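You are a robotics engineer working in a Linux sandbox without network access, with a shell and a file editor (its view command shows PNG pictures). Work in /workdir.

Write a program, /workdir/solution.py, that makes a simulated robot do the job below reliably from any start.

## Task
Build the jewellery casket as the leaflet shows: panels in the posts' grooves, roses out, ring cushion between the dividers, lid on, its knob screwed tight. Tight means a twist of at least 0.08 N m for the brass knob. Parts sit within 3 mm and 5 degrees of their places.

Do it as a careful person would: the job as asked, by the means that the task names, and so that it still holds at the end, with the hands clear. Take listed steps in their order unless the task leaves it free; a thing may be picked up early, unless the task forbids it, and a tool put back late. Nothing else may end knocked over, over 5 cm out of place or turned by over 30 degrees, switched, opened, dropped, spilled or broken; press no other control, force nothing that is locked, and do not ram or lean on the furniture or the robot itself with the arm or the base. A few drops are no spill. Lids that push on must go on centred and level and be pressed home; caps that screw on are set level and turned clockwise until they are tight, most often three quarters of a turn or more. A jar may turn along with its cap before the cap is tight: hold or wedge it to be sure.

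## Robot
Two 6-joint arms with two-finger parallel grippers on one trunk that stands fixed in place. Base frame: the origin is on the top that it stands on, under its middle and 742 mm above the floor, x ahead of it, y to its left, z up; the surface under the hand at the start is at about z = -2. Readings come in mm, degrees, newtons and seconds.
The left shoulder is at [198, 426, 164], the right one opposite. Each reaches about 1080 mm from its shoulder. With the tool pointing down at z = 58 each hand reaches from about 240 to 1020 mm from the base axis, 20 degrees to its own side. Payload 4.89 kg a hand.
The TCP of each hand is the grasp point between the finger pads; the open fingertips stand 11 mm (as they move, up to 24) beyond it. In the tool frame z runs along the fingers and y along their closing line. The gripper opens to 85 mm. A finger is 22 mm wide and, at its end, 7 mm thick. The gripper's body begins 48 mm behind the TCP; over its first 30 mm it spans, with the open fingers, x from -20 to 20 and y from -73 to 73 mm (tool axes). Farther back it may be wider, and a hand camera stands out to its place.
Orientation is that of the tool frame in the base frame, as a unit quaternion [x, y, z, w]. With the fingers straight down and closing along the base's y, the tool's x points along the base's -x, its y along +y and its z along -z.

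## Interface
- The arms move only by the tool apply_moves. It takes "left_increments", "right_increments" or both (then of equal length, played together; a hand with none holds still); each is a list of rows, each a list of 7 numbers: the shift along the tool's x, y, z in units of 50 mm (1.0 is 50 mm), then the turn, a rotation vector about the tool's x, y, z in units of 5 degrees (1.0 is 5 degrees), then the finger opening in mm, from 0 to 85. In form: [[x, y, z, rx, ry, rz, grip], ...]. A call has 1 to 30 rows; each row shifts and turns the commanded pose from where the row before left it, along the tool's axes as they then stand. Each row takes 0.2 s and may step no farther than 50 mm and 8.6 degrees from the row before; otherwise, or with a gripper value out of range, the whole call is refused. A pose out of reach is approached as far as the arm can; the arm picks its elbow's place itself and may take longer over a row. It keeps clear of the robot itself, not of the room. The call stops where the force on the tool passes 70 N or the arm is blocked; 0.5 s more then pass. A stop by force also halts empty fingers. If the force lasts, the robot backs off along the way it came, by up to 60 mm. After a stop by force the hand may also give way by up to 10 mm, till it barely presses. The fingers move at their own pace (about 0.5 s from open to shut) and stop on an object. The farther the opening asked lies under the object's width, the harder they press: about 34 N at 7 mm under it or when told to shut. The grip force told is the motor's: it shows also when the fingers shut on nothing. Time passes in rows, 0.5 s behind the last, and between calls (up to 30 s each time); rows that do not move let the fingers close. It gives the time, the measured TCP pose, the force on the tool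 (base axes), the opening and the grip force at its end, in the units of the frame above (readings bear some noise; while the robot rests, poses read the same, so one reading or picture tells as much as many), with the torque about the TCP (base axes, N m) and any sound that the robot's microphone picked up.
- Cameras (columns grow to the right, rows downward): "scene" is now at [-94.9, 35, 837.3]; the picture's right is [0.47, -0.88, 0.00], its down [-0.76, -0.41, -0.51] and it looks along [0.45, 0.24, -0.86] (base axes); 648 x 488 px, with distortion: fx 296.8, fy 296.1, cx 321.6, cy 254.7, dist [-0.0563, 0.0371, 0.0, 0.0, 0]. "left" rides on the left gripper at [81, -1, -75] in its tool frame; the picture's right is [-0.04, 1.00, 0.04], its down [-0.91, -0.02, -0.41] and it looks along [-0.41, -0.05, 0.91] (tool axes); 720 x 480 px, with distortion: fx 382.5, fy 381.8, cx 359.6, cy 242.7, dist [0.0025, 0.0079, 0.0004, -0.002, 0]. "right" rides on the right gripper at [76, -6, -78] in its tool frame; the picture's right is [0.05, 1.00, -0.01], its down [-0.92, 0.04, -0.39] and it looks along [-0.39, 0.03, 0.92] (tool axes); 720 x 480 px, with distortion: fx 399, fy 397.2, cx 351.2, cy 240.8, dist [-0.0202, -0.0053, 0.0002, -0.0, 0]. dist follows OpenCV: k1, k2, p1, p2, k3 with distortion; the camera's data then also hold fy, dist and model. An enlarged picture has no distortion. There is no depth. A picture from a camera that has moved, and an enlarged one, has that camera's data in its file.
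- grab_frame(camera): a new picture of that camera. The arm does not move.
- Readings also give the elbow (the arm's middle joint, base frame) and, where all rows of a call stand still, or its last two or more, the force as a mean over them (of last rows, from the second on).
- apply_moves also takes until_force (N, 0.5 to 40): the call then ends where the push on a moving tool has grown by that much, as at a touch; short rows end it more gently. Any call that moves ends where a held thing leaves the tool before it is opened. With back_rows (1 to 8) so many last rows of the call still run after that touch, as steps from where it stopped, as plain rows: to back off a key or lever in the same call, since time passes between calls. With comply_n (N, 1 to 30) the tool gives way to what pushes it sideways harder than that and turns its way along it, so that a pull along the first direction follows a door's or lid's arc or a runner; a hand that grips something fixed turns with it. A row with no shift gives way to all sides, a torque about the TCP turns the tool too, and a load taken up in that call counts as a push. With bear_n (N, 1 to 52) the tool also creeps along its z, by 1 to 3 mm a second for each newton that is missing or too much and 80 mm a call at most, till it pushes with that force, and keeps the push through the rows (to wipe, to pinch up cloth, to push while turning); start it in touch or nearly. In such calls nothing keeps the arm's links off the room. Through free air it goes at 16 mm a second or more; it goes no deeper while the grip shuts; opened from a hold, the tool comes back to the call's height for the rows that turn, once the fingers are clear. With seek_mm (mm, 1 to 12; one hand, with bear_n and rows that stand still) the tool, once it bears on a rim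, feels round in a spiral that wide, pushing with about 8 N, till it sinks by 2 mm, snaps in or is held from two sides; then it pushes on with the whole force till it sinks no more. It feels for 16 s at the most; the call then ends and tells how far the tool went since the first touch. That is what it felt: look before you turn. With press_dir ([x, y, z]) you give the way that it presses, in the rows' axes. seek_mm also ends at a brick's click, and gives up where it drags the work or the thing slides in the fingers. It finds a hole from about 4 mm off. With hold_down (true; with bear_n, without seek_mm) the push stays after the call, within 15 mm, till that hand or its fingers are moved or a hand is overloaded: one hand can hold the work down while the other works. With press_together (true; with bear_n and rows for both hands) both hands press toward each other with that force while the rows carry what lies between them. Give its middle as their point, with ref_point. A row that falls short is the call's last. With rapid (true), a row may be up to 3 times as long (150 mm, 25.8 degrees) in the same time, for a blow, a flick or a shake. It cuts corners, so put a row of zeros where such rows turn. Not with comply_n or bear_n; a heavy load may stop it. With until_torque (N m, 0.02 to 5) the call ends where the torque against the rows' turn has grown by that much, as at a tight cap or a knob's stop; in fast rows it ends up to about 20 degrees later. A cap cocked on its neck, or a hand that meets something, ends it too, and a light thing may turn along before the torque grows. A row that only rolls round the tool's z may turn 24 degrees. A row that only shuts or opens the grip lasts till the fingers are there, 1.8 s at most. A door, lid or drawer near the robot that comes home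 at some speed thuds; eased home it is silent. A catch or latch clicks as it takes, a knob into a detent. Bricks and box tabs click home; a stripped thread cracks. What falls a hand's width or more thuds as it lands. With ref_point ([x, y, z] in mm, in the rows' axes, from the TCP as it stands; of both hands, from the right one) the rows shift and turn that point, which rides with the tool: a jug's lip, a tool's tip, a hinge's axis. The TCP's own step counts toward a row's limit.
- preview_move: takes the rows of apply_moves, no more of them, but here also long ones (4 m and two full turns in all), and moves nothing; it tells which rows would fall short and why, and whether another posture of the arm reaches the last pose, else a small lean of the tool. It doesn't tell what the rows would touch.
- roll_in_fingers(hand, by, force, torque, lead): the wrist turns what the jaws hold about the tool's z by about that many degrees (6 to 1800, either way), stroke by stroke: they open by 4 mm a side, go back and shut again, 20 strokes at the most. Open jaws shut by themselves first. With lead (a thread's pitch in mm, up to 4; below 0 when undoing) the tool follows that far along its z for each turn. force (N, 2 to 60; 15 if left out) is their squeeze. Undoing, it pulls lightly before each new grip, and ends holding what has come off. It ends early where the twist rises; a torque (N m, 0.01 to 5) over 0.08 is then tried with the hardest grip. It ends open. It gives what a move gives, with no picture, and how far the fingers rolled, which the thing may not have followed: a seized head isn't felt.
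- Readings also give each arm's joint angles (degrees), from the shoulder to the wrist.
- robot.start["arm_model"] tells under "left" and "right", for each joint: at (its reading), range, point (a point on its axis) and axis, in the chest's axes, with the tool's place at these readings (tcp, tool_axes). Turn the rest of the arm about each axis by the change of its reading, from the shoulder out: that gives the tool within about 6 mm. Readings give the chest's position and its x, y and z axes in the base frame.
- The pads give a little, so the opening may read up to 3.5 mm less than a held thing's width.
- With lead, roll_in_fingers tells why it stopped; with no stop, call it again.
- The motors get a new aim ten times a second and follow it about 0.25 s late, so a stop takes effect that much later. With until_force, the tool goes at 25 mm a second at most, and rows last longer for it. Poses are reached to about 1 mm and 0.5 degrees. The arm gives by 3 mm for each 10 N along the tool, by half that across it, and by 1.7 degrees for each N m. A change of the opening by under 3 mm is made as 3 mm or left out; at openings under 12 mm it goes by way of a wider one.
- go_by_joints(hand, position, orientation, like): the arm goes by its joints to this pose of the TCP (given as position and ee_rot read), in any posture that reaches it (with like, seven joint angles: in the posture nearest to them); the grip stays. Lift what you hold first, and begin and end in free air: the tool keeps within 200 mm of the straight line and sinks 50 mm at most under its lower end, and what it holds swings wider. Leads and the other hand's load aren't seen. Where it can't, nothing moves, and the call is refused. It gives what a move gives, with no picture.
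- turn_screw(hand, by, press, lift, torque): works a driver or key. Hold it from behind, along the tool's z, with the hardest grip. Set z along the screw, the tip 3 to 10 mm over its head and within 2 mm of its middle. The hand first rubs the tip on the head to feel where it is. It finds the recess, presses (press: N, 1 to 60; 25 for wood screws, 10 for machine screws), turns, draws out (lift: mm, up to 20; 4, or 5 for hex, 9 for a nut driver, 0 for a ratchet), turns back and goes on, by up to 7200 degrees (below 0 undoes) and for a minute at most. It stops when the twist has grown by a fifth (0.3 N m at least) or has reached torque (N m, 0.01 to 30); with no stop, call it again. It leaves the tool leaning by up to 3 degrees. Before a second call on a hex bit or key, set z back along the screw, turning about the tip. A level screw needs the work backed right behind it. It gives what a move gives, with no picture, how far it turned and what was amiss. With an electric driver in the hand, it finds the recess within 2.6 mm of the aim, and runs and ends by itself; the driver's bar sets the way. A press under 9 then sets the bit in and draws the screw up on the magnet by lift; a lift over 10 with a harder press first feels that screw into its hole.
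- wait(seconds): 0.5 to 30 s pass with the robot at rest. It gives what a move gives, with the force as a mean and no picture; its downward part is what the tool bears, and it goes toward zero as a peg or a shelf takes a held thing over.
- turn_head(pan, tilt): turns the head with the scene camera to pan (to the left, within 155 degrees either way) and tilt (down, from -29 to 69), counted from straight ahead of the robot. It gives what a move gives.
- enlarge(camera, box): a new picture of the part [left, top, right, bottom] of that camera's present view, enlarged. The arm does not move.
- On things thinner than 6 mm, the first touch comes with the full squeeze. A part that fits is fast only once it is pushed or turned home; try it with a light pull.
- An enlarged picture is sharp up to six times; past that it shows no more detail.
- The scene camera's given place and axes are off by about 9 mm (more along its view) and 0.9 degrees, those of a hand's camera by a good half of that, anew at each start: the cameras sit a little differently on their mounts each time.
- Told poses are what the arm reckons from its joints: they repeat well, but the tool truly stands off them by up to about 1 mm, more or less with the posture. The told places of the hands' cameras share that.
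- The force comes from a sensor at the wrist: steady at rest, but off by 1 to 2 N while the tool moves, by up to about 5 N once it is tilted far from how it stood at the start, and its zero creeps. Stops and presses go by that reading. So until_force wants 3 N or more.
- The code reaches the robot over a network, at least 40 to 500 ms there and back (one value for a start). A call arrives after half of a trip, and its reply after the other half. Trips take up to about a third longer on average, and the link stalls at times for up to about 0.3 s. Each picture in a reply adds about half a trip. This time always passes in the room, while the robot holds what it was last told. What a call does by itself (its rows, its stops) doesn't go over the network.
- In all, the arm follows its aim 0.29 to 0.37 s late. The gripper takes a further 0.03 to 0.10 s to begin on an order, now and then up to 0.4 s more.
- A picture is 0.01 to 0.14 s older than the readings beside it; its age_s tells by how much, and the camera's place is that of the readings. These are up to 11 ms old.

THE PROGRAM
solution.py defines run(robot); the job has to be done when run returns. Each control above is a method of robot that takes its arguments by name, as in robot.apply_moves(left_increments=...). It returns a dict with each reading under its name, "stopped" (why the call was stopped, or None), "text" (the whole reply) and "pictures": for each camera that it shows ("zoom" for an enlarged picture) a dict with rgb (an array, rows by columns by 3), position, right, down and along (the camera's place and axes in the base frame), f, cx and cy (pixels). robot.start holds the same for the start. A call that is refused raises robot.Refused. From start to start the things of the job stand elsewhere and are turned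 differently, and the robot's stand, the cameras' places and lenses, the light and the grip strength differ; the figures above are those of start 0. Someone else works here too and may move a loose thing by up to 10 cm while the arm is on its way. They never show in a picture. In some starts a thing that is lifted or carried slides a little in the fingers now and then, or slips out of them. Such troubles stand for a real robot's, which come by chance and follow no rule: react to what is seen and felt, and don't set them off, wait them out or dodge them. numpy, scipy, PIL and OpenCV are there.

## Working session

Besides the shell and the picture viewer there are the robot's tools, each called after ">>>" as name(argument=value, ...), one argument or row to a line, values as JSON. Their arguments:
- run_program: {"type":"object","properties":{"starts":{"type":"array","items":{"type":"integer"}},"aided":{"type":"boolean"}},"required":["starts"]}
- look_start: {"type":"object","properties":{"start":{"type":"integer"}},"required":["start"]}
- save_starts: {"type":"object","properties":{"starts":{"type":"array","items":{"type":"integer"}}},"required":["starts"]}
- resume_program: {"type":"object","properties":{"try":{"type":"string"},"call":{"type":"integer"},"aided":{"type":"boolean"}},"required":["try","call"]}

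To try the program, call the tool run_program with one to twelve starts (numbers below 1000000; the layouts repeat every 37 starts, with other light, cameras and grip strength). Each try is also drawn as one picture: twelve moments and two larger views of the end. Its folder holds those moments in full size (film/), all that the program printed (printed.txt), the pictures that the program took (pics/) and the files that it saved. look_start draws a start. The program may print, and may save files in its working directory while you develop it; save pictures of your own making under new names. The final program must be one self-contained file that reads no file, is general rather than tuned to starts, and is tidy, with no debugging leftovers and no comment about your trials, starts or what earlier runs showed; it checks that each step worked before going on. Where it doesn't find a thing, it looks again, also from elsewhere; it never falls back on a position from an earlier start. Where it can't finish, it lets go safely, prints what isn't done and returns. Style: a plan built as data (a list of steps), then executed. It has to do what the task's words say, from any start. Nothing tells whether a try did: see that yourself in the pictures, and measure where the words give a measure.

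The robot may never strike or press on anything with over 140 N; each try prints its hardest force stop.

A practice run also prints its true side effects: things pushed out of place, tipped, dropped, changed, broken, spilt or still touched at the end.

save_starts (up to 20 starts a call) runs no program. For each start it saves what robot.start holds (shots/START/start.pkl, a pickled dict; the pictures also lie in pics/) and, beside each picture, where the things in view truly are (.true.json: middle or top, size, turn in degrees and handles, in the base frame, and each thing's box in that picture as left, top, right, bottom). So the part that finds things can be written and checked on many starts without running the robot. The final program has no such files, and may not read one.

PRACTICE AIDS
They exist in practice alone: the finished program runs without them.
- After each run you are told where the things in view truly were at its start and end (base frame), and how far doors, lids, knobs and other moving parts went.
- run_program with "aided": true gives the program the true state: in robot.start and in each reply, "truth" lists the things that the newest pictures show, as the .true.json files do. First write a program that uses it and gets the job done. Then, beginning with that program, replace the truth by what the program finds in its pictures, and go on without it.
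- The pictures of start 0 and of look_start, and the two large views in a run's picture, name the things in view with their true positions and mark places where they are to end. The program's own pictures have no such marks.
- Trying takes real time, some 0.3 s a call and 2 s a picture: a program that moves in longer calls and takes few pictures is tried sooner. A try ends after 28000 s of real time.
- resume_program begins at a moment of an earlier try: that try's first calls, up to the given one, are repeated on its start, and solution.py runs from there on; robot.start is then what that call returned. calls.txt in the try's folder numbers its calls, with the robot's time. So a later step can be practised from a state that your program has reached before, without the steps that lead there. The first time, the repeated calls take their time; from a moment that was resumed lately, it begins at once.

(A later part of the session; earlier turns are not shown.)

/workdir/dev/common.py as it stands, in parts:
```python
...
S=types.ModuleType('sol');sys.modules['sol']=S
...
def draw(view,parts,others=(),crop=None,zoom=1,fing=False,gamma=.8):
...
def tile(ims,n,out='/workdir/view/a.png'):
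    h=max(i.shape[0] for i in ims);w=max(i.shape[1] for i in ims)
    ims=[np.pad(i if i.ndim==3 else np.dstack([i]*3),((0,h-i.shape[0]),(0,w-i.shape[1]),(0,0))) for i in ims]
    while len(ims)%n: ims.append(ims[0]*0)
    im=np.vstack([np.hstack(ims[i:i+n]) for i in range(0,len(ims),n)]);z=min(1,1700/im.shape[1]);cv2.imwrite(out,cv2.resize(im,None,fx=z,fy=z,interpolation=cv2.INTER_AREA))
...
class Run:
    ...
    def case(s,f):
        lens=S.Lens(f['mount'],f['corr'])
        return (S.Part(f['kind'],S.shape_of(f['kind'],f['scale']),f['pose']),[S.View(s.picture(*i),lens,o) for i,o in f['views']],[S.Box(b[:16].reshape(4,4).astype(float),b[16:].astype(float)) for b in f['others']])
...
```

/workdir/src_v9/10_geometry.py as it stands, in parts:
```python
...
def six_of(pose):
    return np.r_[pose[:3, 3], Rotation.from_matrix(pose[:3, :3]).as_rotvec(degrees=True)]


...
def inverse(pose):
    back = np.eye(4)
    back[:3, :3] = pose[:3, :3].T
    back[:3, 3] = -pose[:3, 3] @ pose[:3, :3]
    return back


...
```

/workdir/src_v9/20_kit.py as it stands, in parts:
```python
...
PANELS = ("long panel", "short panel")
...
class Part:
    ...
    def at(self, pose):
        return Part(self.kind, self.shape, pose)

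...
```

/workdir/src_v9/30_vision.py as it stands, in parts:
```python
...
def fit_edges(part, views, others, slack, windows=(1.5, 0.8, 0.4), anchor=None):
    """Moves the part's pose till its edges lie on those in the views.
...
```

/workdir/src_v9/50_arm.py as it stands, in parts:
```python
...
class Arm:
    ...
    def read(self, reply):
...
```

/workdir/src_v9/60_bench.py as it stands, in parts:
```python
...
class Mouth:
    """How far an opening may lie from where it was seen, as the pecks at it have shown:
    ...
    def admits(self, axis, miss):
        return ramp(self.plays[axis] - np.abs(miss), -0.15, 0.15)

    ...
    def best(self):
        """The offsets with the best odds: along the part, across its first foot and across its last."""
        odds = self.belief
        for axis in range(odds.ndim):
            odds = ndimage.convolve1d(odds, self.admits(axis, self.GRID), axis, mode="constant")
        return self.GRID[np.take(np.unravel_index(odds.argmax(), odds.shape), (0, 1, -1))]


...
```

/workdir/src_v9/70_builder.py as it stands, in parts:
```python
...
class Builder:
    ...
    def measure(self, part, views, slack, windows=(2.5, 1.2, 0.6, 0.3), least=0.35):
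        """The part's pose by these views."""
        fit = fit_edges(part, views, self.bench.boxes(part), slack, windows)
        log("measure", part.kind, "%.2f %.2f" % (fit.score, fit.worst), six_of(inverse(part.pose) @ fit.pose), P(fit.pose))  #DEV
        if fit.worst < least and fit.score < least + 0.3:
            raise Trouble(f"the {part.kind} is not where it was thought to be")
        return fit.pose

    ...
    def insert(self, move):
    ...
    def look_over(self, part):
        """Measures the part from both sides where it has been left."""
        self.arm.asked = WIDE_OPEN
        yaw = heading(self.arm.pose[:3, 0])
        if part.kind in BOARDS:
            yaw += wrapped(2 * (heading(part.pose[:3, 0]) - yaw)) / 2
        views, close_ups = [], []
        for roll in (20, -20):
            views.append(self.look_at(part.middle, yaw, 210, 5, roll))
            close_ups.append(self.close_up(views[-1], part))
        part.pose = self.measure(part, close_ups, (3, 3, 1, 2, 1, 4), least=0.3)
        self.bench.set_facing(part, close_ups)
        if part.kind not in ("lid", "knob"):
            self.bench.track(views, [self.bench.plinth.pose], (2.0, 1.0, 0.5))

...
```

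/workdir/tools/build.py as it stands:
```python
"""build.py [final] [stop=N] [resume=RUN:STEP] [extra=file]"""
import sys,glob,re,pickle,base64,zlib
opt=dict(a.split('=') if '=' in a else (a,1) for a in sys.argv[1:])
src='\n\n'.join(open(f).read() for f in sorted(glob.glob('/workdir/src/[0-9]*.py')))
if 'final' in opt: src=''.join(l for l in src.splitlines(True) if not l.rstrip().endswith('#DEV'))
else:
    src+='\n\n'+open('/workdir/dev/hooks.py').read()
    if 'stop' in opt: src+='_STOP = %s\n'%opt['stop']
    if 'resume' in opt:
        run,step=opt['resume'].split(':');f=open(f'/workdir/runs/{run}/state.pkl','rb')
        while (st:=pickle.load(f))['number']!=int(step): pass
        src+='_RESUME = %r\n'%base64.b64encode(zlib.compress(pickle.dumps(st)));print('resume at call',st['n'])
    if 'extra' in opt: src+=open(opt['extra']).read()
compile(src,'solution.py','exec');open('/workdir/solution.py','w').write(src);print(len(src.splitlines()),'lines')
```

```bash
cd /workdir && cat src/60_bench.py
```

```text
# ---------------------------------------------------------------------------- planning

@dataclass
class Handling:
    """How a kind of part is held. Of each list, the first choice is the best."""
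    width: float       # what the fingers span
    yaws: tuple        # headings of the tool's x on the part
    depths: tuple      # how far the fingertips reach below the part's top
    slides: tuple      # shifts of the fingers along the tool's x
    pitches: tuple     # leans of the tool about its closing line
    spares: tuple      # how much wider than the part the fingers open
    tops: tuple = ((0, 0, 0),)    # the turns that bring other faces of the part to the top


@dataclass
class Joint:
    """How a kind of part goes into its seat."""
    guides: tuple      # the kinds of part that set its place along its x and along its y
    play: tuple        # how far off it may be along these and still go in
    entry: float       # how far it sinks from the seat's mouth
    above: float       # the height over the seat from which it comes down
    touch: float       # the force that tells that it has missed the mouth
    lead: float = 0    # how much lower one end is held, so that it goes in first


def both_ways(*values):
    return (0,) + tuple(sign * value for value in values for sign in (1, -1))


ALL_ROUND = tuple(range(0, 360, 30))
HANDLING = {
    "post": Handling(17.8, (0, 90, 180, 270), (24,), both_ways(4, 8), both_ways(8, 15, 30, 45), (16, 9)),
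    "long panel": Handling(3.9, (0, 180), (28, 20, 14, 9), both_ways(15, 30, 45), both_ways(15, 30), (14, 9)),
    "short panel": Handling(3.9, (0, 180), (28, 20, 14, 9), both_ways(13, 26), both_ways(15, 30), (14, 9)),
    "divider": Handling(3.9, (0, 180), (18, 14, 10), both_ways(13, 26), both_ways(15, 30), (14, 9)),
    "cushion": Handling(36.6, (90, 270), (10,), (0,), both_ways(8, 15, 30), (14, 9)),
    "lid": Handling(STUD, ALL_ROUND, (-0.8,), (0,), (0,), (12,)),
    "knob": Handling(23.8, ALL_ROUND, (15,), (0,), both_ways(15, 30), (16, 9)),
}
FACES, FLANKS = ((90, 0, 0), (-90, 0, 0)), ((0, 90, 0), (0, -90, 0))
OFF_CENTRE = both_ways(12, 24, 36)[1:]
RESCUE = {    # further ways to hold a part that has fallen
    "post": Handling(17.8, (0, 90, 180, 270), (24, 16, 34, 44), both_ways(4, 8, 12),
                     both_ways(*range(30, 106, 15)), (14, 7)),
    "long panel": Handling(49.5, (0, 180), (8, 5, 4, 3), both_ways(15, 30, 45, 60), both_ways(15, 30), (12, 7), FACES),
    "short panel": Handling(49.5, (0, 180), (8, 5, 4, 3), OFF_CENTRE, both_ways(15, 30), (12, 7), FACES),
    "divider": Handling(33.7, (0, 180), (8, 5, 4, 3), OFF_CENTRE, both_ways(15, 30), (12, 7), FACES),
    "cushion": Handling(29.5, (90, 270), (18, 12), (22, -22, 34, -34), both_ways(15, 30), (14, 9), FLANKS),
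}
JOINTS = {
    "post": Joint(("plinth", "plinth"), (0.5, 0.5), TENON_LENGTH, 35, 3.5),
    "long panel": Joint(("post", "post"), (0.9, 0.5), 49.6, 72, 2.0, 5.0),
    "short panel": Joint(("post", "post"), (0.8, 0.5), 49.6, 72, 2.5, 5.0),
    "divider": Joint(("long panel", "plinth"), (1.2, 0.35), 6.3, 64, 2.5, 3.0),
    "cushion": Joint(("divider", "long panel"), (1.2, 1.5), 27.4, 58, 3.0),
    "lid": Joint(("short panel", "long panel"), (0.8, 0.8), LID_PLUG, 30, 2.5),
    "knob": Joint(("lid", "lid"), (0.5, 0.5), STUD_LENGTH, 30, 3.0),
}
EASY, DETOUR = 9.5, 4.0    # a cost that is not worth bettering, and the cost of one more move
HOVER = 4.0    # how high a part that is laid down may still be when a fingertip meets the board
PAD = 11.0    # from the fingertips to the middle of what the pads hold
HAND_POINTS = np.vstack([box.skin(14) for box in HAND_BOXES])


@cache
def hand_points(opening):
    return np.vstack([HAND_POINTS] + [box.skin(6) for box in finger_boxes(opening)])


@dataclass
class Grasp:
    pose: np.ndarray    # of the tool, in the part's frame
    width: float
    opening: float
    pitch: float
    cost: float


def knob_grasps(knob):
    """The ways to hold a fallen knob across its head; the farther in on the pads, the better."""
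    width, head = knob.size[0], shift(z=(KNOB_PROFILE[3][1] + KNOB_PROFILE[4][1]) / 2 * knob.shape.scale)
    ground, finger = carry(knob.pose, knob.shape.edges[:, :3])[:, 2].min(), finger_boxes(width)[0].corners()
    for yaw, pitch in itertools.product(ALL_ROUND, range(-165, 181, 15)):
        way = head @ turn(Z, yaw) @ turn(X, 180) @ turn(Y, pitch)
        _, slope, rise = (knob.pose @ way)[2, :3]
        if abs(slope) > 0.3 or rise > -0.42:
            continue
        for bite, slide, spare in itertools.product((9, 7, 5.5, 4.5), both_ways(3, 6), (14, 7)):
            pose = way @ shift(slide, 0, bite - tip_reach(width))
            if carry(knob.pose @ pose, finger)[:, 2].min() > ground:
                cost = abs(pitch) / 60 + 1.2 * max(9 - bite, abs(slide) - 2) + (14 - spare) / 8
                yield Grasp(pose, width, width + spare, pitch, cost)


def grasps_of(part):
    if part.kind == "knob" and part.fallen:
        yield from knob_grasps(part)
        return
    for how in [HANDLING[part.kind]] + ([RESCUE[part.kind]] if part.fallen else []):
        width = how.width * part.shape.scale
        tops = [shift(z=part.size[2] / 2) @ way @ shift(z=abs(way[:3, 2] @ part.size) / 2)
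                for way in map(turn, how.tops)]
        for top, yaw, depth, slide, pitch in itertools.product(tops, how.yaws, how.depths, how.slides, how.pitches):
            pad = top @ turn(Z, yaw) @ shift(slide, 0, PAD - depth * part.shape.scale) @ turn(X, 180)
            pose = pad @ turn(Y, pitch) @ shift(z=PAD - tip_reach(width))
            cost = abs(pitch) / (20 if part.fallen else 10) + abs(slide) / 15 + 5 * abs(1 - depth / how.depths[0])
            for spare in how.spares:
                yield Grasp(pose, width, width + spare, pitch, cost + (how.spares[0] - spare) / 8)


@dataclass(eq=False)
class Seat:
    """A place in the casket: the poses that are right for it, in the plinth's frame, and its part."""
    kind: str
    poses: list
    part: Part = None
    former: Part = None    # the part as it sat here before it was missed


class Mouth:
    """How far an opening may lie from where it was seen, as the pecks at it have shown:
    along the part, and across it at each of its one or two feet."""
    GRID = np.linspace(-3, 3, 61)

    def __init__(self, play, feet):
        self.plays = [play[0]] + feet * [play[1]]
        self.offsets = np.meshgrid(*[self.GRID] * (1 + feet), indexing="ij", sparse=True)
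        along, first, last = (self.offsets[axis] for axis in (0, 1, feet))
        self.belief = (0.6 + along ** 2 + (first + last) ** 2 / 4 + (first - last) ** 2) ** -(2 + feet / 2)

    def admits(self, axis, miss):
        return ramp(self.plays[axis] - np.abs(miss), -0.15, 0.15)

    def learn(self, foot, x, y, entered):
        chance = 0.01 + 0.9 * self.admits(0, self.offsets[0] - x) * self.admits(foot, self.offsets[foot] - y)
        self.belief *= chance if entered else 1 - chance

    def best(self):
        """The offsets with the best odds: along the part, across its first foot and across its last."""
        odds = self.belief
        for axis in range(odds.ndim):
            odds = ndimage.convolve1d(odds, self.admits(axis, self.GRID), axis, mode="constant")
        return self.GRID[np.take(np.unravel_index(odds.argmax(), odds.shape), (0, 1, -1))]


@dataclass
class Move:
    """Takes a part to the goal pose: its seat, or with no seat a free spot where it stands upright."""
    part: Part
    grasp: Grasp
    goal: np.ndarray
    seat: Seat
    cost: float

    def __lt__(self, other):
        return self.cost < other.cost


class Bench:
    """What is known of the work board and the things on it."""

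    def __init__(self, board, scale):
        self.board, self.scale, self.front = board, scale, heading(-board[:3, 1])
        self.shapes = {kind: shape_of(kind, scale) for kind in SIZE}
        self.plinth = self.part("plinth", board)
        self.seats = [Seat(kind, poses) for kind in HANDLING for poses in seats_of(kind, self.scale)]
        self.loose, self.lost = [], []    # the parts yet to be put in; those that went missing
        self.missed = []    # the tool poses for a grip to which the hand did not get
        self.fittings = [Box(board @ shift(x * self.scale, y * self.scale), np.array([w / 2, d / 2, h]) * self.scale)
                         for x, y, w, d, h in FITTINGS]
        self.middle = board @ shift(*np.multiply(BOARD_MIDDLE, self.scale))
        self.half = np.multiply(BOARD, self.scale / 2)
        leaflet = self.middle @ shift(0, self.half[1] + 14, -BOARD_THICKNESS) @ turn(X, -25)
        self.surroundings = [Box.between((-900, -900, -100), (900, 900, -BOARD_THICKNESS)).moved(board),
                             Box.between((*-self.half, -100), (*self.half, 0)).moved(self.middle),
                             Box.between((-340, 0, 0), (340, 150, 305)).moved(leaflet)]

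    def part(self, kind, pose=None):
        return Part(kind, self.shapes[kind], pose)

    def placed(self, *kinds):
        return [seat.part for seat in self.seats if seat.part and seat.kind in (kinds or HANDLING)]

    def free_seats(self, kind):
        return [seat for seat in self.seats if seat.kind == kind and not seat.part]

    def parts(self, but=None):
        return [part for part in [self.plinth] + self.placed() + self.loose if part is not but]

    def boxes(self, but=None):
        return self.fittings + [box for part in self.parts(but) for box in part.boxes()]

    def place_in(self, seat, pose):
        """Of the poses that are right for the seat, the one that is nearest to this pose."""
        return min(self.plinth.pose @ seat.poses, key=lambda right: apart(right, pose)[1])

    def seat_under(self, part):
        """The free seat that the part has entered, whichever way it faces, or None."""
        for seat in self.free_seats(part.kind):
            offset = part.middle - part.at(self.place_in(seat, part.pose)).middle
            if length(offset[:2]) < 5 and -4 < offset[2] < JOINTS[part.kind].entry and part.tilt < 20:
                return seat
        return None

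    def book(self, part):
        """Books the part as in place if it is; the knob need only stand on its stud."""
        if seat := self.seat_under(part):
            right = self.place_in(seat, part.pose)
            offset, angle = part.middle - part.at(right).middle, apart(right, part.pose)[1]
            log("INSPECT", part.kind, six_of(inverse(right) @ part.pose))  #DEV
            if part.tilt < 6 if part.kind == "knob" else length(offset) < 2.7 and angle < 4.5:
                seat.part = part
                self.loose.remove(part)
        return part not in self.loose

    def missing(self, kind):
        return len(self.free_seats(kind)) - sum(part.kind == kind for part in self.loose)

    def track(self, views, starts, windows):
        """Follows the casket if it has been pushed: from these starts, its edges are fitted as one."""
        casket = Shape(self.scale)
        for part in [self.plinth] + self.placed():
            casket.add(part.shape, inverse(self.plinth.pose) @ part.pose)
        others = [box for part in self.loose for box in part.boxes()]
        fit = max(fit_edges(Part("plinth", casket, start), views, others, LEVEL, windows) for start in starts)
        log("track %.2f" % fit.score, six_of(inverse(self.plinth.pose) @ fit.pose))  #DEV
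        if fit.score > 0.35:
            self.move_casket(fit.pose)

    def update(self, views):
        """Brings all up to date by views of the whole board."""
        pushed = find_plinth(Chart(self.plinth.pose, (460, 400), 2.0), views, self.scale)
        self.track(views, [self.plinth.pose] + ([] if pushed is None else [pushed]), (4.0, 2.0, 1.0, 0.5))
        self.recall_seats(views)
        for part in list(self.loose):
            if not self.confirm(part, views, 0.55):
                self.forget(part)
        self.search(views)
        if not any(map(self.missing, HANDLING)) and not any(part.fallen for part in self.loose):
            self.check_seats(views)

    def confirm(self, part, views, least):
        """Whether the part is seen about where it was; if so, its pose is brought up to date."""
        fit = fit_edges(part, nearest(views, part.middle), self.boxes(part), ANY_WAY, (2.5, 1.2, 0.6))
        log("recheck", part.kind, "%.2f %.2f" % (fit.score, fit.ends), six_of(inverse(part.pose) @ fit.pose))  #DEV
        if seen := fit.score > least and fit.ends > 0.75 * fit.score:
            part.pose = fit.pose
        return seen

    def recall_seats(self, views):
        """Takes up the parts again that were missed in their seats, but are seen there after all."""
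        for seat in self.seats:
            if seat.former and not seat.part and self.confirm(seat.former, views, 0.6):
                self.loose = [part for part in self.loose
                              if part.kind != seat.kind or self.seat_under(part) not in (None, seat)] + [seat.former]
                seat.former = None

    def check_seats(self, views):
        """Frees the seats that are seen to have lost their parts."""
        for seat in self.seats:
            if seat.part in (self.placed("lid", "knob") or self.placed()):
                near, others = nearest(views, seat.part.middle), self.boxes(seat.part)
                if sum(view.shows(seat.part.top[None], others)[0] for view in near) >= 3:
                    fit = fit_edges(seat.part, near, others, ANY_WAY, (2.5, 1.2, 0.6))
                    log("reseat", seat.kind, "%.2f" % fit.score)  #DEV
                    if fit.score < 0.52:
                        self.lost.append(seat.part)
                        seat.part, seat.former = None, seat.part

    def forget(self, part):
        self.loose.remove(part)
        self.lost.append(part)

    def search(self, views):
        """Finds the missing parts: first those that stand on the board, then the others."""
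        if self.missing("lid"):
            chart = Chart(raised(self.middle, LID_REST), (800, 440), 2.0)
            if (pose := find_lid(chart, views, self.scale, self.plinth.boxes())) is not None:
                fit = fit_edges(self.part("lid", pose), views, (), ANY_WAY, (4.0, 2.0, 1.0, 0.5))
                log("lid", P(fit.pose), fit.score)  #DEV
                if fit.score > 0.55:
                    self.loose.append(self.part("lid", fit.pose))
        chart = Chart(self.middle @ shift(y=-25), 2 * self.half + (140, 80))
        for kind in ("cushion", "post", "long panel", "short panel", "divider", "knob"):
            if count := self.missing(kind):
                known = [box for part in self.parts() for box in part.boxes()]
                self.loose += find_standing(chart, views, self.part(kind), count, known)
        if any(map(self.missing, HANDLING)):
            self.find_fallen(chart, views)
        for part in self.loose:
            if part.kind in BOARDS + ("cushion",):
                part.pose = self.right_way_round(part, views)
            if part.kind == "knob" and part.fallen:
                part.pose = frame(part.pose[:3, 3], part.pose[:3, 2], Z)

    def find_fallen(self, chart, views):
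        sketches = [Sketch(view) for view in views]
        region = Box.between((0, 0, -BOARD_THICKNESS), (*chart.cells, 100)).moved(chart.pose)
        edges = edges_in_space(sketches, region, self.boxes() + self.surroundings[2:])
        guesses = []
        for kind in filter(self.missing, HANDLING):
            candidates = fallen_guesses(self.part(kind), chart, sketches, edges)
            guesses += itertools.islice((each for each in candidates if self.credible(each, views)), 36)
        while guesses:
            others = self.boxes()
            fits = [fit_any_turn(guess, nearest(views, guess.middle), others, ANY_WAY, (3.0, 1.5, 0.7))
                    for guess in guesses]
            ranked = sorted(zip(fits, guesses), key=lambda pair: -pair[0].score - pair[1].size[0] / 600)
            guesses = [guess.at(fit.pose) for fit, guess in ranked
                       if fit.score > 0.5 and self.credible(guess.at(fit.pose), views)]
            log("fallen", [(g.kind, round(float(f.score), 2), g.at(f.pose).middle.round().astype(int).tolist(), round(g.at(f.pose).tilt)) for f, g in ranked if self.credible(g.at(f.pose), views)][:1])  #DEV
            self.loose += guesses[:1]
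            guesses = [guess for guess in guesses[1:] if self.missing(guess.kind) and self.credible(guess, views)]

    def credible(self, part, views):
        """Whether the part has room and support where it is thought to lie, and the board does not show there."""
        body, boxes, near = part.body.moved(part.pose), self.boxes(), nearest(views, part.middle)
        core = Box(body.pose, np.maximum(body.half - 3.5, 0.1)).skin(6)
        room = np.min([box.distance(core) for box in boxes], 0)
        if room.min() < -0.5 or np.median(room) < 1.2 or core[:, 2].min() < self.board[2, 3] - BOARD_THICKNESS:
            return False
        if not self.overhang(part.middle) and clearance(part.hull().skin(6), boxes + self.surroundings) > 6:
            return False
        colour, least = (brassy, 0.6) if part.kind == "knob" else (unlike_board, 0.8)
        return (colour_at(core, near, colour).mean() > least
                and sum(view.shows(core, boxes).mean() for view in near) > 1)

    def set_facing(self, part, views):
        """Turns the part's frame to where its roses or grooves are seen; tells whether there was need to."""
        others, yaw = self.boxes(part), 0
        if part.kind in PANELS:
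            evidence = part.roses + rose_side(part, views, others)
            log("roses", part.roses, evidence)  #DEV
            part.roses, yaw = min(abs(evidence), 3.0), 180 * (evidence < 0)
        elif part.kind == "post" and not part.fallen:
            scores = [fit_edges(part.at(part.pose @ turn(Z, 90 * n)), views, others, SEATED, (0.5,)).score
                      for n in range(4)]
            log("facing", np.array(scores))  #DEV
            yaw = 90 * np.argmax(np.add(scores, (0.02, 0, 0, 0)))
        part.pose = part.pose @ turn(Z, yaw)
        return yaw > 0

    def right_way_round(self, part, views):
        """Of the poses with the same outline: one with the roses where they are seen, and
        upright or else least turned from how the part last stood."""
        self.set_facing(part, views)
        middle = shift(z=part.size[2] / 2)
        poses = part.pose @ middle @ (FLIPS[::2] if part.kind in PANELS else FLIPS) @ inverse(middle)
        lost = [other for other in self.lost if other.kind == part.kind and other.tilt < 45 < part.tilt < 135]
        if not lost:
            return max(poses, key=lambda pose: pose[2, 2])
        last = min(lost, key=lambda other: length((other.middle - part.middle)[:2]))
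        return min(poses, key=lambda pose: apart(last.pose, pose)[1])

    def guide(self, kind, point):
        """The nearest part of this kind in the casket, and the pose that is right for it."""
        if kind == "plinth":
            return self.plinth, self.plinth.pose
        seats = [seat for seat in self.seats if seat.kind == kind]
        seat = min(seats, key=lambda seat: length(seat.part.middle - point))
        return seat.part, self.place_in(seat, seat.part.pose)

    def contacts(self, move):
        """The corners of the part's foot at the seat's mouth, each with an axis and its guide there."""
        joint = JOINTS[move.part.kind]
        corners = np.c_[SQUARE * move.part.size[:2] / 2, np.full(4, joint.entry * self.scale)]
        return [(corner, axis, *self.guide(kind, carry(move.goal, corner)))
                for axis, kind in zip((X, Y), joint.guides) for corner in corners]

    def fitting_pose(self, move):
        """The pose in the seat that lies midway between the guides as they stand."""
        goal, rows, offsets = self.place_in(move.seat, move.goal), [], []
        for corner, axis, guide, right in self.contacts(move):
            offsets.append((carry(inverse(goal) @ guide.pose @ inverse(right) @ goal, corner) - corner) @ axis)
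            rows.append([*axis[:2], np.radians(np.cross(corner, axis)[2])])
        x, y, yaw = np.linalg.lstsq(rows, offsets, rcond=None)[0]
        log("fitting", x, y, yaw, np.array(offsets))  #DEV
        return goal @ shift(x, y) @ turn(Z, yaw)

    def move_casket(self, pose):
        change = pose @ inverse(self.plinth.pose)
        for part in [self.plinth] + self.placed():
            part.pose = trued(change @ part.pose)

    def overhang(self, point):
        """How far a point lies beyond the board's rim, where unknown things may stand."""
        return max(0, (np.abs(carry(inverse(self.middle), point)[:2]) - self.half).max())

    def awkwardness(self, arm, tool, opening, obstacles):
        """The cost of bringing the hand down to this pose; infinite if it cannot be done."""
        if tool[2, 2] > -0.2 or abs(tool[2, 1]) > 0.78 or not all(arm.reaches(raised(tool, up)) for up in (0, 90)):
            return np.inf
        points = [carry(backed(tool, up), hand_points(round(opening))) for up in (-1, 15)]
        room = clearance(np.vstack(points), obstacles, 6.0)
        if room < 0:
            return np.inf
        camera = carry(tool, (108, 0, -62))
        cramped = max(0, 270 - length((camera - arm.shoulder)[:2]))
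        return ((6 - room) ** 2 / 6 + cramped / 40 + (self.overhang(camera) + self.overhang(carry(tool, -150 * Z))) / 25
                + abs(arm.roll(tool)) / 300 + angle_between(tool[:3, 2], -Z) ** 2 / 1500)

    def picks(self, arm, part, others=()):
        """The better grasps by which the part can be taken from where it is, the best first."""
        obstacles = self.boxes(part) + self.surroundings + list(others)
        grasps, least, doubtful = [], np.inf, False
        for grasp in sorted(grasps_of(part), key=lambda grasp: grasp.cost):
            if grasp.cost > least + (6 if part.fallen else 2.5):
                break
            tool = part.pose @ grasp.pose
            grasp.cost += 8 * abs(tool[2, 1]) + self.awkwardness(arm, tool, grasp.opening, obstacles)
            grasp.cost += 2 * sum(np.less(apart(tool, pose), (12, 12)).all() for pose in self.missed)
            if grasp.cost == np.inf:
                continue
            if (grasp.cost < least or doubtful) and not arm.can_reach(tool):
                doubtful = True
            else:
                least = min(least, grasp.cost)
                grasps.append(grasp)
        return sorted(grasps, key=lambda grasp: grasp.cost)

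    def moves_to_seat(self, arm, part, grasps):
        obstacles = self.boxes(part) + self.surroundings
        short = {"cushion": 14, "lid": 2}.get(part.kind, 0)
        steepest = {"post": 30, "knob": 0}.get(part.kind, 15)
        for grasp in [grasp for grasp in grasps if abs(grasp.pitch) <= steepest][:24]:
            for seat in self.free_seats(part.kind):
                for goal in self.plinth.pose @ seat.poses:
                    tool = raised(goal @ grasp.pose, short)
                    swing = abs(arm.roll(tool) - arm.roll(part.pose @ grasp.pose))
                    outward = length(carry(inverse(self.plinth.pose) @ tool, 80 * X)[:2])
                    cost = self.awkwardness(arm, tool, grasp.width + 10, obstacles)
                    yield Move(part, grasp, goal, seat, grasp.cost + cost + swing / 400 + outward / 100)

    def free_spots(self, arm, part):
        """The roomiest places on the board within easy reach, some way apart."""
        grid = np.array(list(itertools.product(*[np.arange(25 - half, half - 25, 10) for half in self.half], [0])))
        places = carry(self.middle, grid)
        room = np.min([box.distance(places + 5 * Z) for box in self.boxes(part)], 0)
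        rim = (self.half - np.abs(grid[:, :2])).min(1)
        effort = arm.strain(places) / 25 + length(places - part.middle) / 80
        merit = np.minimum(room, 50) + np.minimum(rim, 70) / 2 - effort
        spots = []
        for index in np.argsort(-merit):
            if room[index] > 20 and all(length(places[index] - spot) > 28 for spot in spots):
                spots.append(places[index])
        return spots[:20]

    def moves_aside(self, arm, part, grasps, rest=np.eye(4)):
        """For each pose in which the part can rest like this on a free spot, the best move there."""
        things, skin = self.boxes(part), part.at(np.eye(4)).hull().skin(8)
        ways = {}
        for grasp in grasps:
            tool = rest @ grasp.pose
            if abs(tool[2, 1]) < 0.1 and carry(tool, hand_points(round(grasp.opening)))[:, 2].min() > 1.5:
                ways.setdefault(tuple(tool[:3, :3].round(1).flat), grasp)
        for spot, yaw in itertools.product(self.free_spots(arm, part) if ways else (), ALL_ROUND):
            goal = shift(*spot) @ turn(Z, heading(self.board[:3, 0]) + yaw) @ rest
            if clearance(carry(goal, skin), things) < 12 or any(map(self.overhang, part.at(goal).hull().corners())):
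                continue
            moves = []
            for grasp in list(ways.values())[:5]:
                cost = self.awkwardness(arm, goal @ grasp.pose, grasp.opening, things + self.surroundings)
                moves.append(Move(part, grasp, goal, None, grasp.cost + cost))
            yield min(moves)

    def plan(self, arm, parts):
        """The best move of one of these parts: to a seat, or else to where it can be gripped anew."""
        picks = [(part, grasps) for part in parts if (grasps := self.picks(arm, part))]
        for planner in (self.moves_to_seat, self.moves_aside):
            if move := best_of(arm, [move for part, grasps in picks for move in planner(arm, part, grasps)]):
                return move
        raise Trouble("there is no room to grip the " + parts[0].kind)

    def way_up(self, arm, part, detours=2):
        """The first of the moves that stand a post or the knob up with ease, or None.

        It may first be laid on its side elsewhere, and before that be taken upside down to where this can be done."""
        grasps = self.picks(arm, part)
        direct = best_of(arm, self.moves_aside(arm, part, grasps))
        limit = direct.cost - DETOUR if direct else np.inf
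        side = shift(-part.size[2] / 2, 0, part.size[0] / 2 + HOVER) @ turn(Y, 90)
        upside_down = shift(z=part.size[2] + HOVER) @ turn(X, 180)
        choices = [side @ turn(Z, roll) for roll in HANDLING[part.kind].yaws], [upside_down]
        for further, rests in enumerate(choices[:detours] if limit > EASY else ()):
            tried = []
            for move in sorted(move for rest in rests for move in self.moves_aside(arm, part, grasps, rest)):
                laid = part.at(raised(move.goal, -HOVER))
                if len(tried) == 10 or move.cost >= limit:
                    break
                if all(length(laid.top - top) > 15 for top in tried) and best_of(arm, [move]):
                    tried.append(laid.top)
                    if (onward := self.way_up(arm, laid, further)) and onward.cost < limit:
                        return move
        return direct


def best_of(arm, moves):
    """The cheapest of the moves that the arm can make, or None."""
    for move in sorted(moves)[:40]:
        ends = (pose @ move.grasp.pose for pose in (move.part.pose, move.goal))
        if move.cost < np.inf and all(map(arm.can_reach, ends)):
            return move
    return None
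```

```bash
cd /workdir && cat > /tmp/p2.py <<'E'
import sys; sys.path.insert(0,'/workdir/dev')
from common import *
ims=[]
for name,n0 in (('032_start235',818),('032_start239',559)):
    R=Run(name)
    for f in R.fits:
        if f['tag']=='look_over.measure' and f['views'][-1][0][0]==n0:
            part,views,oth=R.case(f)
            a=S.fit_edges(part,views,oth,(3,3,1,2,1,4),(2.5,1.2,.6,.3))
            b=S.fit_edges(part,views,oth,(3,3,1,.1,1,4),(2.5,1.2,.6,.3))
            c=S.fit_edges(part.at(b.pose),views,oth,(3,3,1,2,1,4),(.6,.3))
            for x in (a,b,c): print(name,'%.2f %.2f'%(x.score,x.worst),S.six_of(S.inverse(part.pose)@x.pose))
            for x in (a,b):
                for v in views: ims.append(draw(v,[part.at(x.pose)],oth,crop=520))
tile(ims,4)
E
python /tmp/p2.py
```

```text
032_start235 0.84 0.76 [-0.2  -3.22 -0.44 -4.4   0.04  0.04]
032_start235 0.92 0.92 [-0.23  0.37 -0.56 -0.02  0.08  0.04]
032_start235 0.83 0.75 [-0.19 -2.77 -0.48 -3.85  0.04  0.05]
032_start239 0.95 0.94 [ 0.09 -3.28 -0.28 -4.18 -0.05  0.3 ]
032_start239 0.91 0.90 [ 0.08  0.2  -0.4  -0.02 -0.05  0.32]
032_start239 0.95 0.94 [ 0.09 -3.26 -0.28 -4.15 -0.06  0.31]
```

View /workdir/view/a.png

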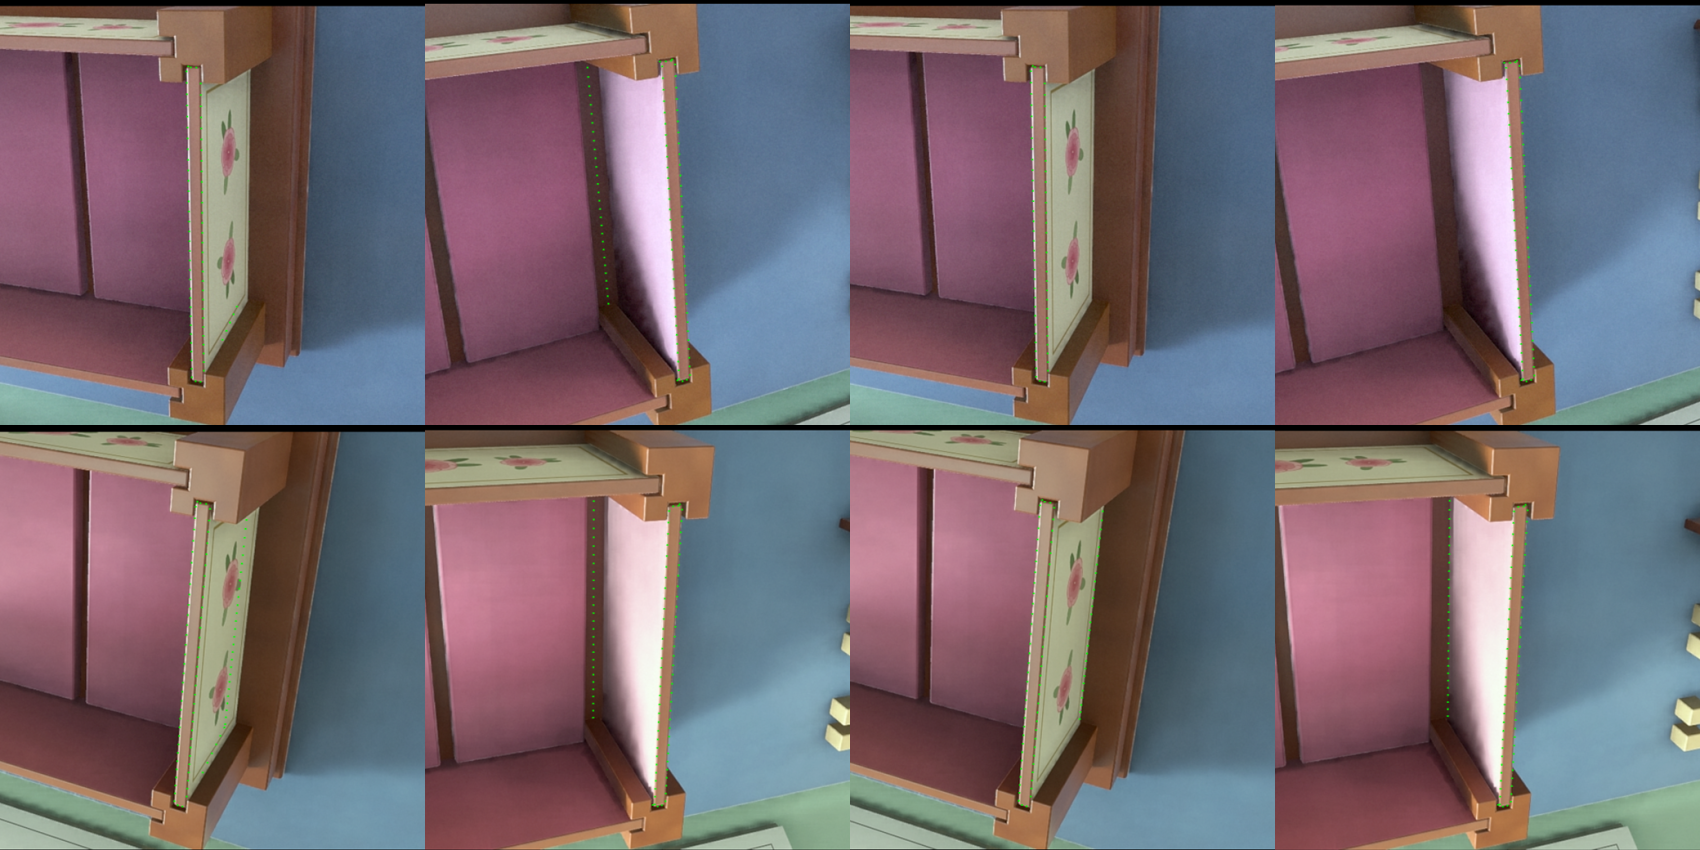

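```bash
cd /workdir && cat tools/ed.py && python - <<'E'
import re
p='src/60_bench.py';s=open(p).read()
old='''    def learn(self, foot, x, y, entered):
        chance = 0.01 + 0.9 * self.admits(0, self.offsets[0] - x) * self.admits(foot, self.offsets[foot] - y)
'''
new='''    def learn(self, foot, x, y, entered):
        beyond = x - self.offsets[0]
        if len(self.offsets) > 2:    # each end of a panel is stopped only by its own post
            beyond = np.maximum(beyond if foot == 1 else -beyond, 0)
        chance = 0.01 + 0.9 * self.admits(0, beyond) * self.admits(foot, self.offsets[foot] - y)
'''
assert old in s;open(p,'w').write(s.replace(old,new))
p='src/70_builder.py';s=open(p).read()
old='''        part.pose = self.measure(part, close_ups, (3, 3, 1, 2, 1, 4), least=0.3)
'''
new='''        lean = 0.2 if part.kind in PANELS else 2    # a panel whose top is in both grooves cannot lean
        part.pose = self.measure(part, close_ups, (3, 3, 1, lean, 1, 4), least=0.3)
'''
assert old in s;open(p,'w').write(s.replace(old,new))
E
cat > /tmp/m.py <<'E'
import sys; sys.path.insert(0,'/workdir/dev')
from common import *
import re
m=S.Mouth((.8,.5),2)
m.learn(1,-1.53,.26,True);m.learn(2,-1.35,.28,False);print('after the first peck of 235',m.best())
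# simulated searches
rs=np.random.RandomState(0)
def old(self,foot,x,y,entered):
    chance = 0.01 + 0.9 * self.admits(0, self.offsets[0] - x) * self.admits(foot, self.offsets[foot] - y)
    self.belief *= chance if entered else 1 - chance
for name,learn in (('old',old),('new',S.Mouth.learn)):
  for sig in (.3,.8):
    rs=np.random.RandomState(0);ns=[]
    for t in range(120):
        c=rs.randn()*sig;true=np.array([rs.randn()*sig,c+rs.randn()*sig/2,c+rs.randn()*sig/2]);m=S.Mouth((.8,.5),2)
        for n in range(1,16):
            a=m.best()+np.array([rs.randn()*.55,*(rs.randn()*.35+rs.randn(2)*.15)])
            e1=a[0]-true[0]<.8 and abs(a[1]-true[1])<.5;learn(m,1,a[0],a[1],e1)
            if not e1: continue
            e2=a[0]-true[0]>-.8 and abs(a[2]-true[2])<.5;learn(m,2,a[0],a[2],e2)
            if e2: break
        ns.append(n)
    print(name,sig,np.mean(ns),np.mean(np.array(ns)>14))
rows={}
for f in glob.glob('/workdir/runs/03[12]_*/log.txt')+glob.glob('/workdir/runs/02[68]_*/log.txt'):
    for l in open(f):
        if 'INSPECT' in l:
            k=l.split('INSPECT ')[1].split('[')[0].strip();rows.setdefault(k,[]).append(list(map(float,re.findall(r'-?\d+\.\d*(?:e[-+]\d+)?',l.split('[')[2]))))
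for k,a in rows.items():
    a=np.abs(np.array(a));print(k,len(a),'p95',np.percentile(a,95,0),'max',a.max(0))
E
python /tmp/m.py
```

```text
def sub(path,*pairs):
    p='/workdir/'+path;s=open(p).read()
    for a,b in zip(pairs[::2],pairs[1::2]):
        assert s.count(a)>=1,(path,a);s=s.replace(a,b)
    open(p,'w').write(s)
def block(path,start,end,new):
    """replace from the line containing start up to (not incl.) end"""
    p='/workdir/'+path;s=open(p).read();i=s.index(start);j=s.index(end,i+1) if end else len(s)
    open(p,'w').write(s[:i]+new+s[j:])
after the first peck of 235 [0.1 0.2 0.1]
old 0.3 2.183333333333333 0.016666666666666666
old 0.8 7.208333333333333 0.25
new 0.3 2.183333333333333 0.0
new 0.8 5.95 0.058333333333333334
post 168 p95 [ 0.7   0.73  0.57  0.26  0.34 89.92] max [ 1.08  1.09  0.93  0.67  0.59 90.52]
long panel 89 p95 [  1.01   1.49   0.76   0.99   0.31 179.71] max [  1.62   2.7    1.01   2.47   4.62 180.  ]
short panel 90 p95 [  1.36   1.24   0.57   0.61   0.25 179.81] max [  2.11   3.5    1.05   4.09   2.93 179.98]
divider 79 p95 [1.66 1.01 0.58 1.41 0.28 0.49] max [2.88 2.25 0.7  3.4  0.73 0.68]
cushion 38 p95 [0.96 1.41 0.76 0.22 0.18 0.87] max [1.4  1.59 0.86 0.23 0.31 1.02]
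lid 38 p95 [1.61 1.31 1.33 0.34 0.28 0.58] max [1.77 1.65 1.53 0.51 0.31 1.15]
knob 37 p95 [1.63 1.73 4.6  0.47 0.29 4.03] max [2.35 2.07 4.94 0.95 0.31 4.78]
```

```bash
cd /workdir && cp -r src src_v10 && python tools/build.py final && awk 'length>120' solution.py; grep -n "log(\|DEV\|checkpoint\|skipped\|Recorder\|open(\|truth\|pickle" solution.py; python -m pyflakes solution.py 2>&1 | head; python -c "import solution; print(len(solution.PLAN))"; rm -rf __pycache__; md5sum solution.py
```

```text
2217 lines
495:    red, green, blue = np.moveaxis(np.log(rgb + 10.0), -1, 0)
762:            evidence += side * ramp(seen.mean(), 0.1, 0.6) * np.clip(np.log(np.std(fine - broad) / 0.035), -1.3, 1.3)
python3.13: No module named pyflakes
14
82027cbb061d66d52a9eea6bfc6aa876  solution.py
```

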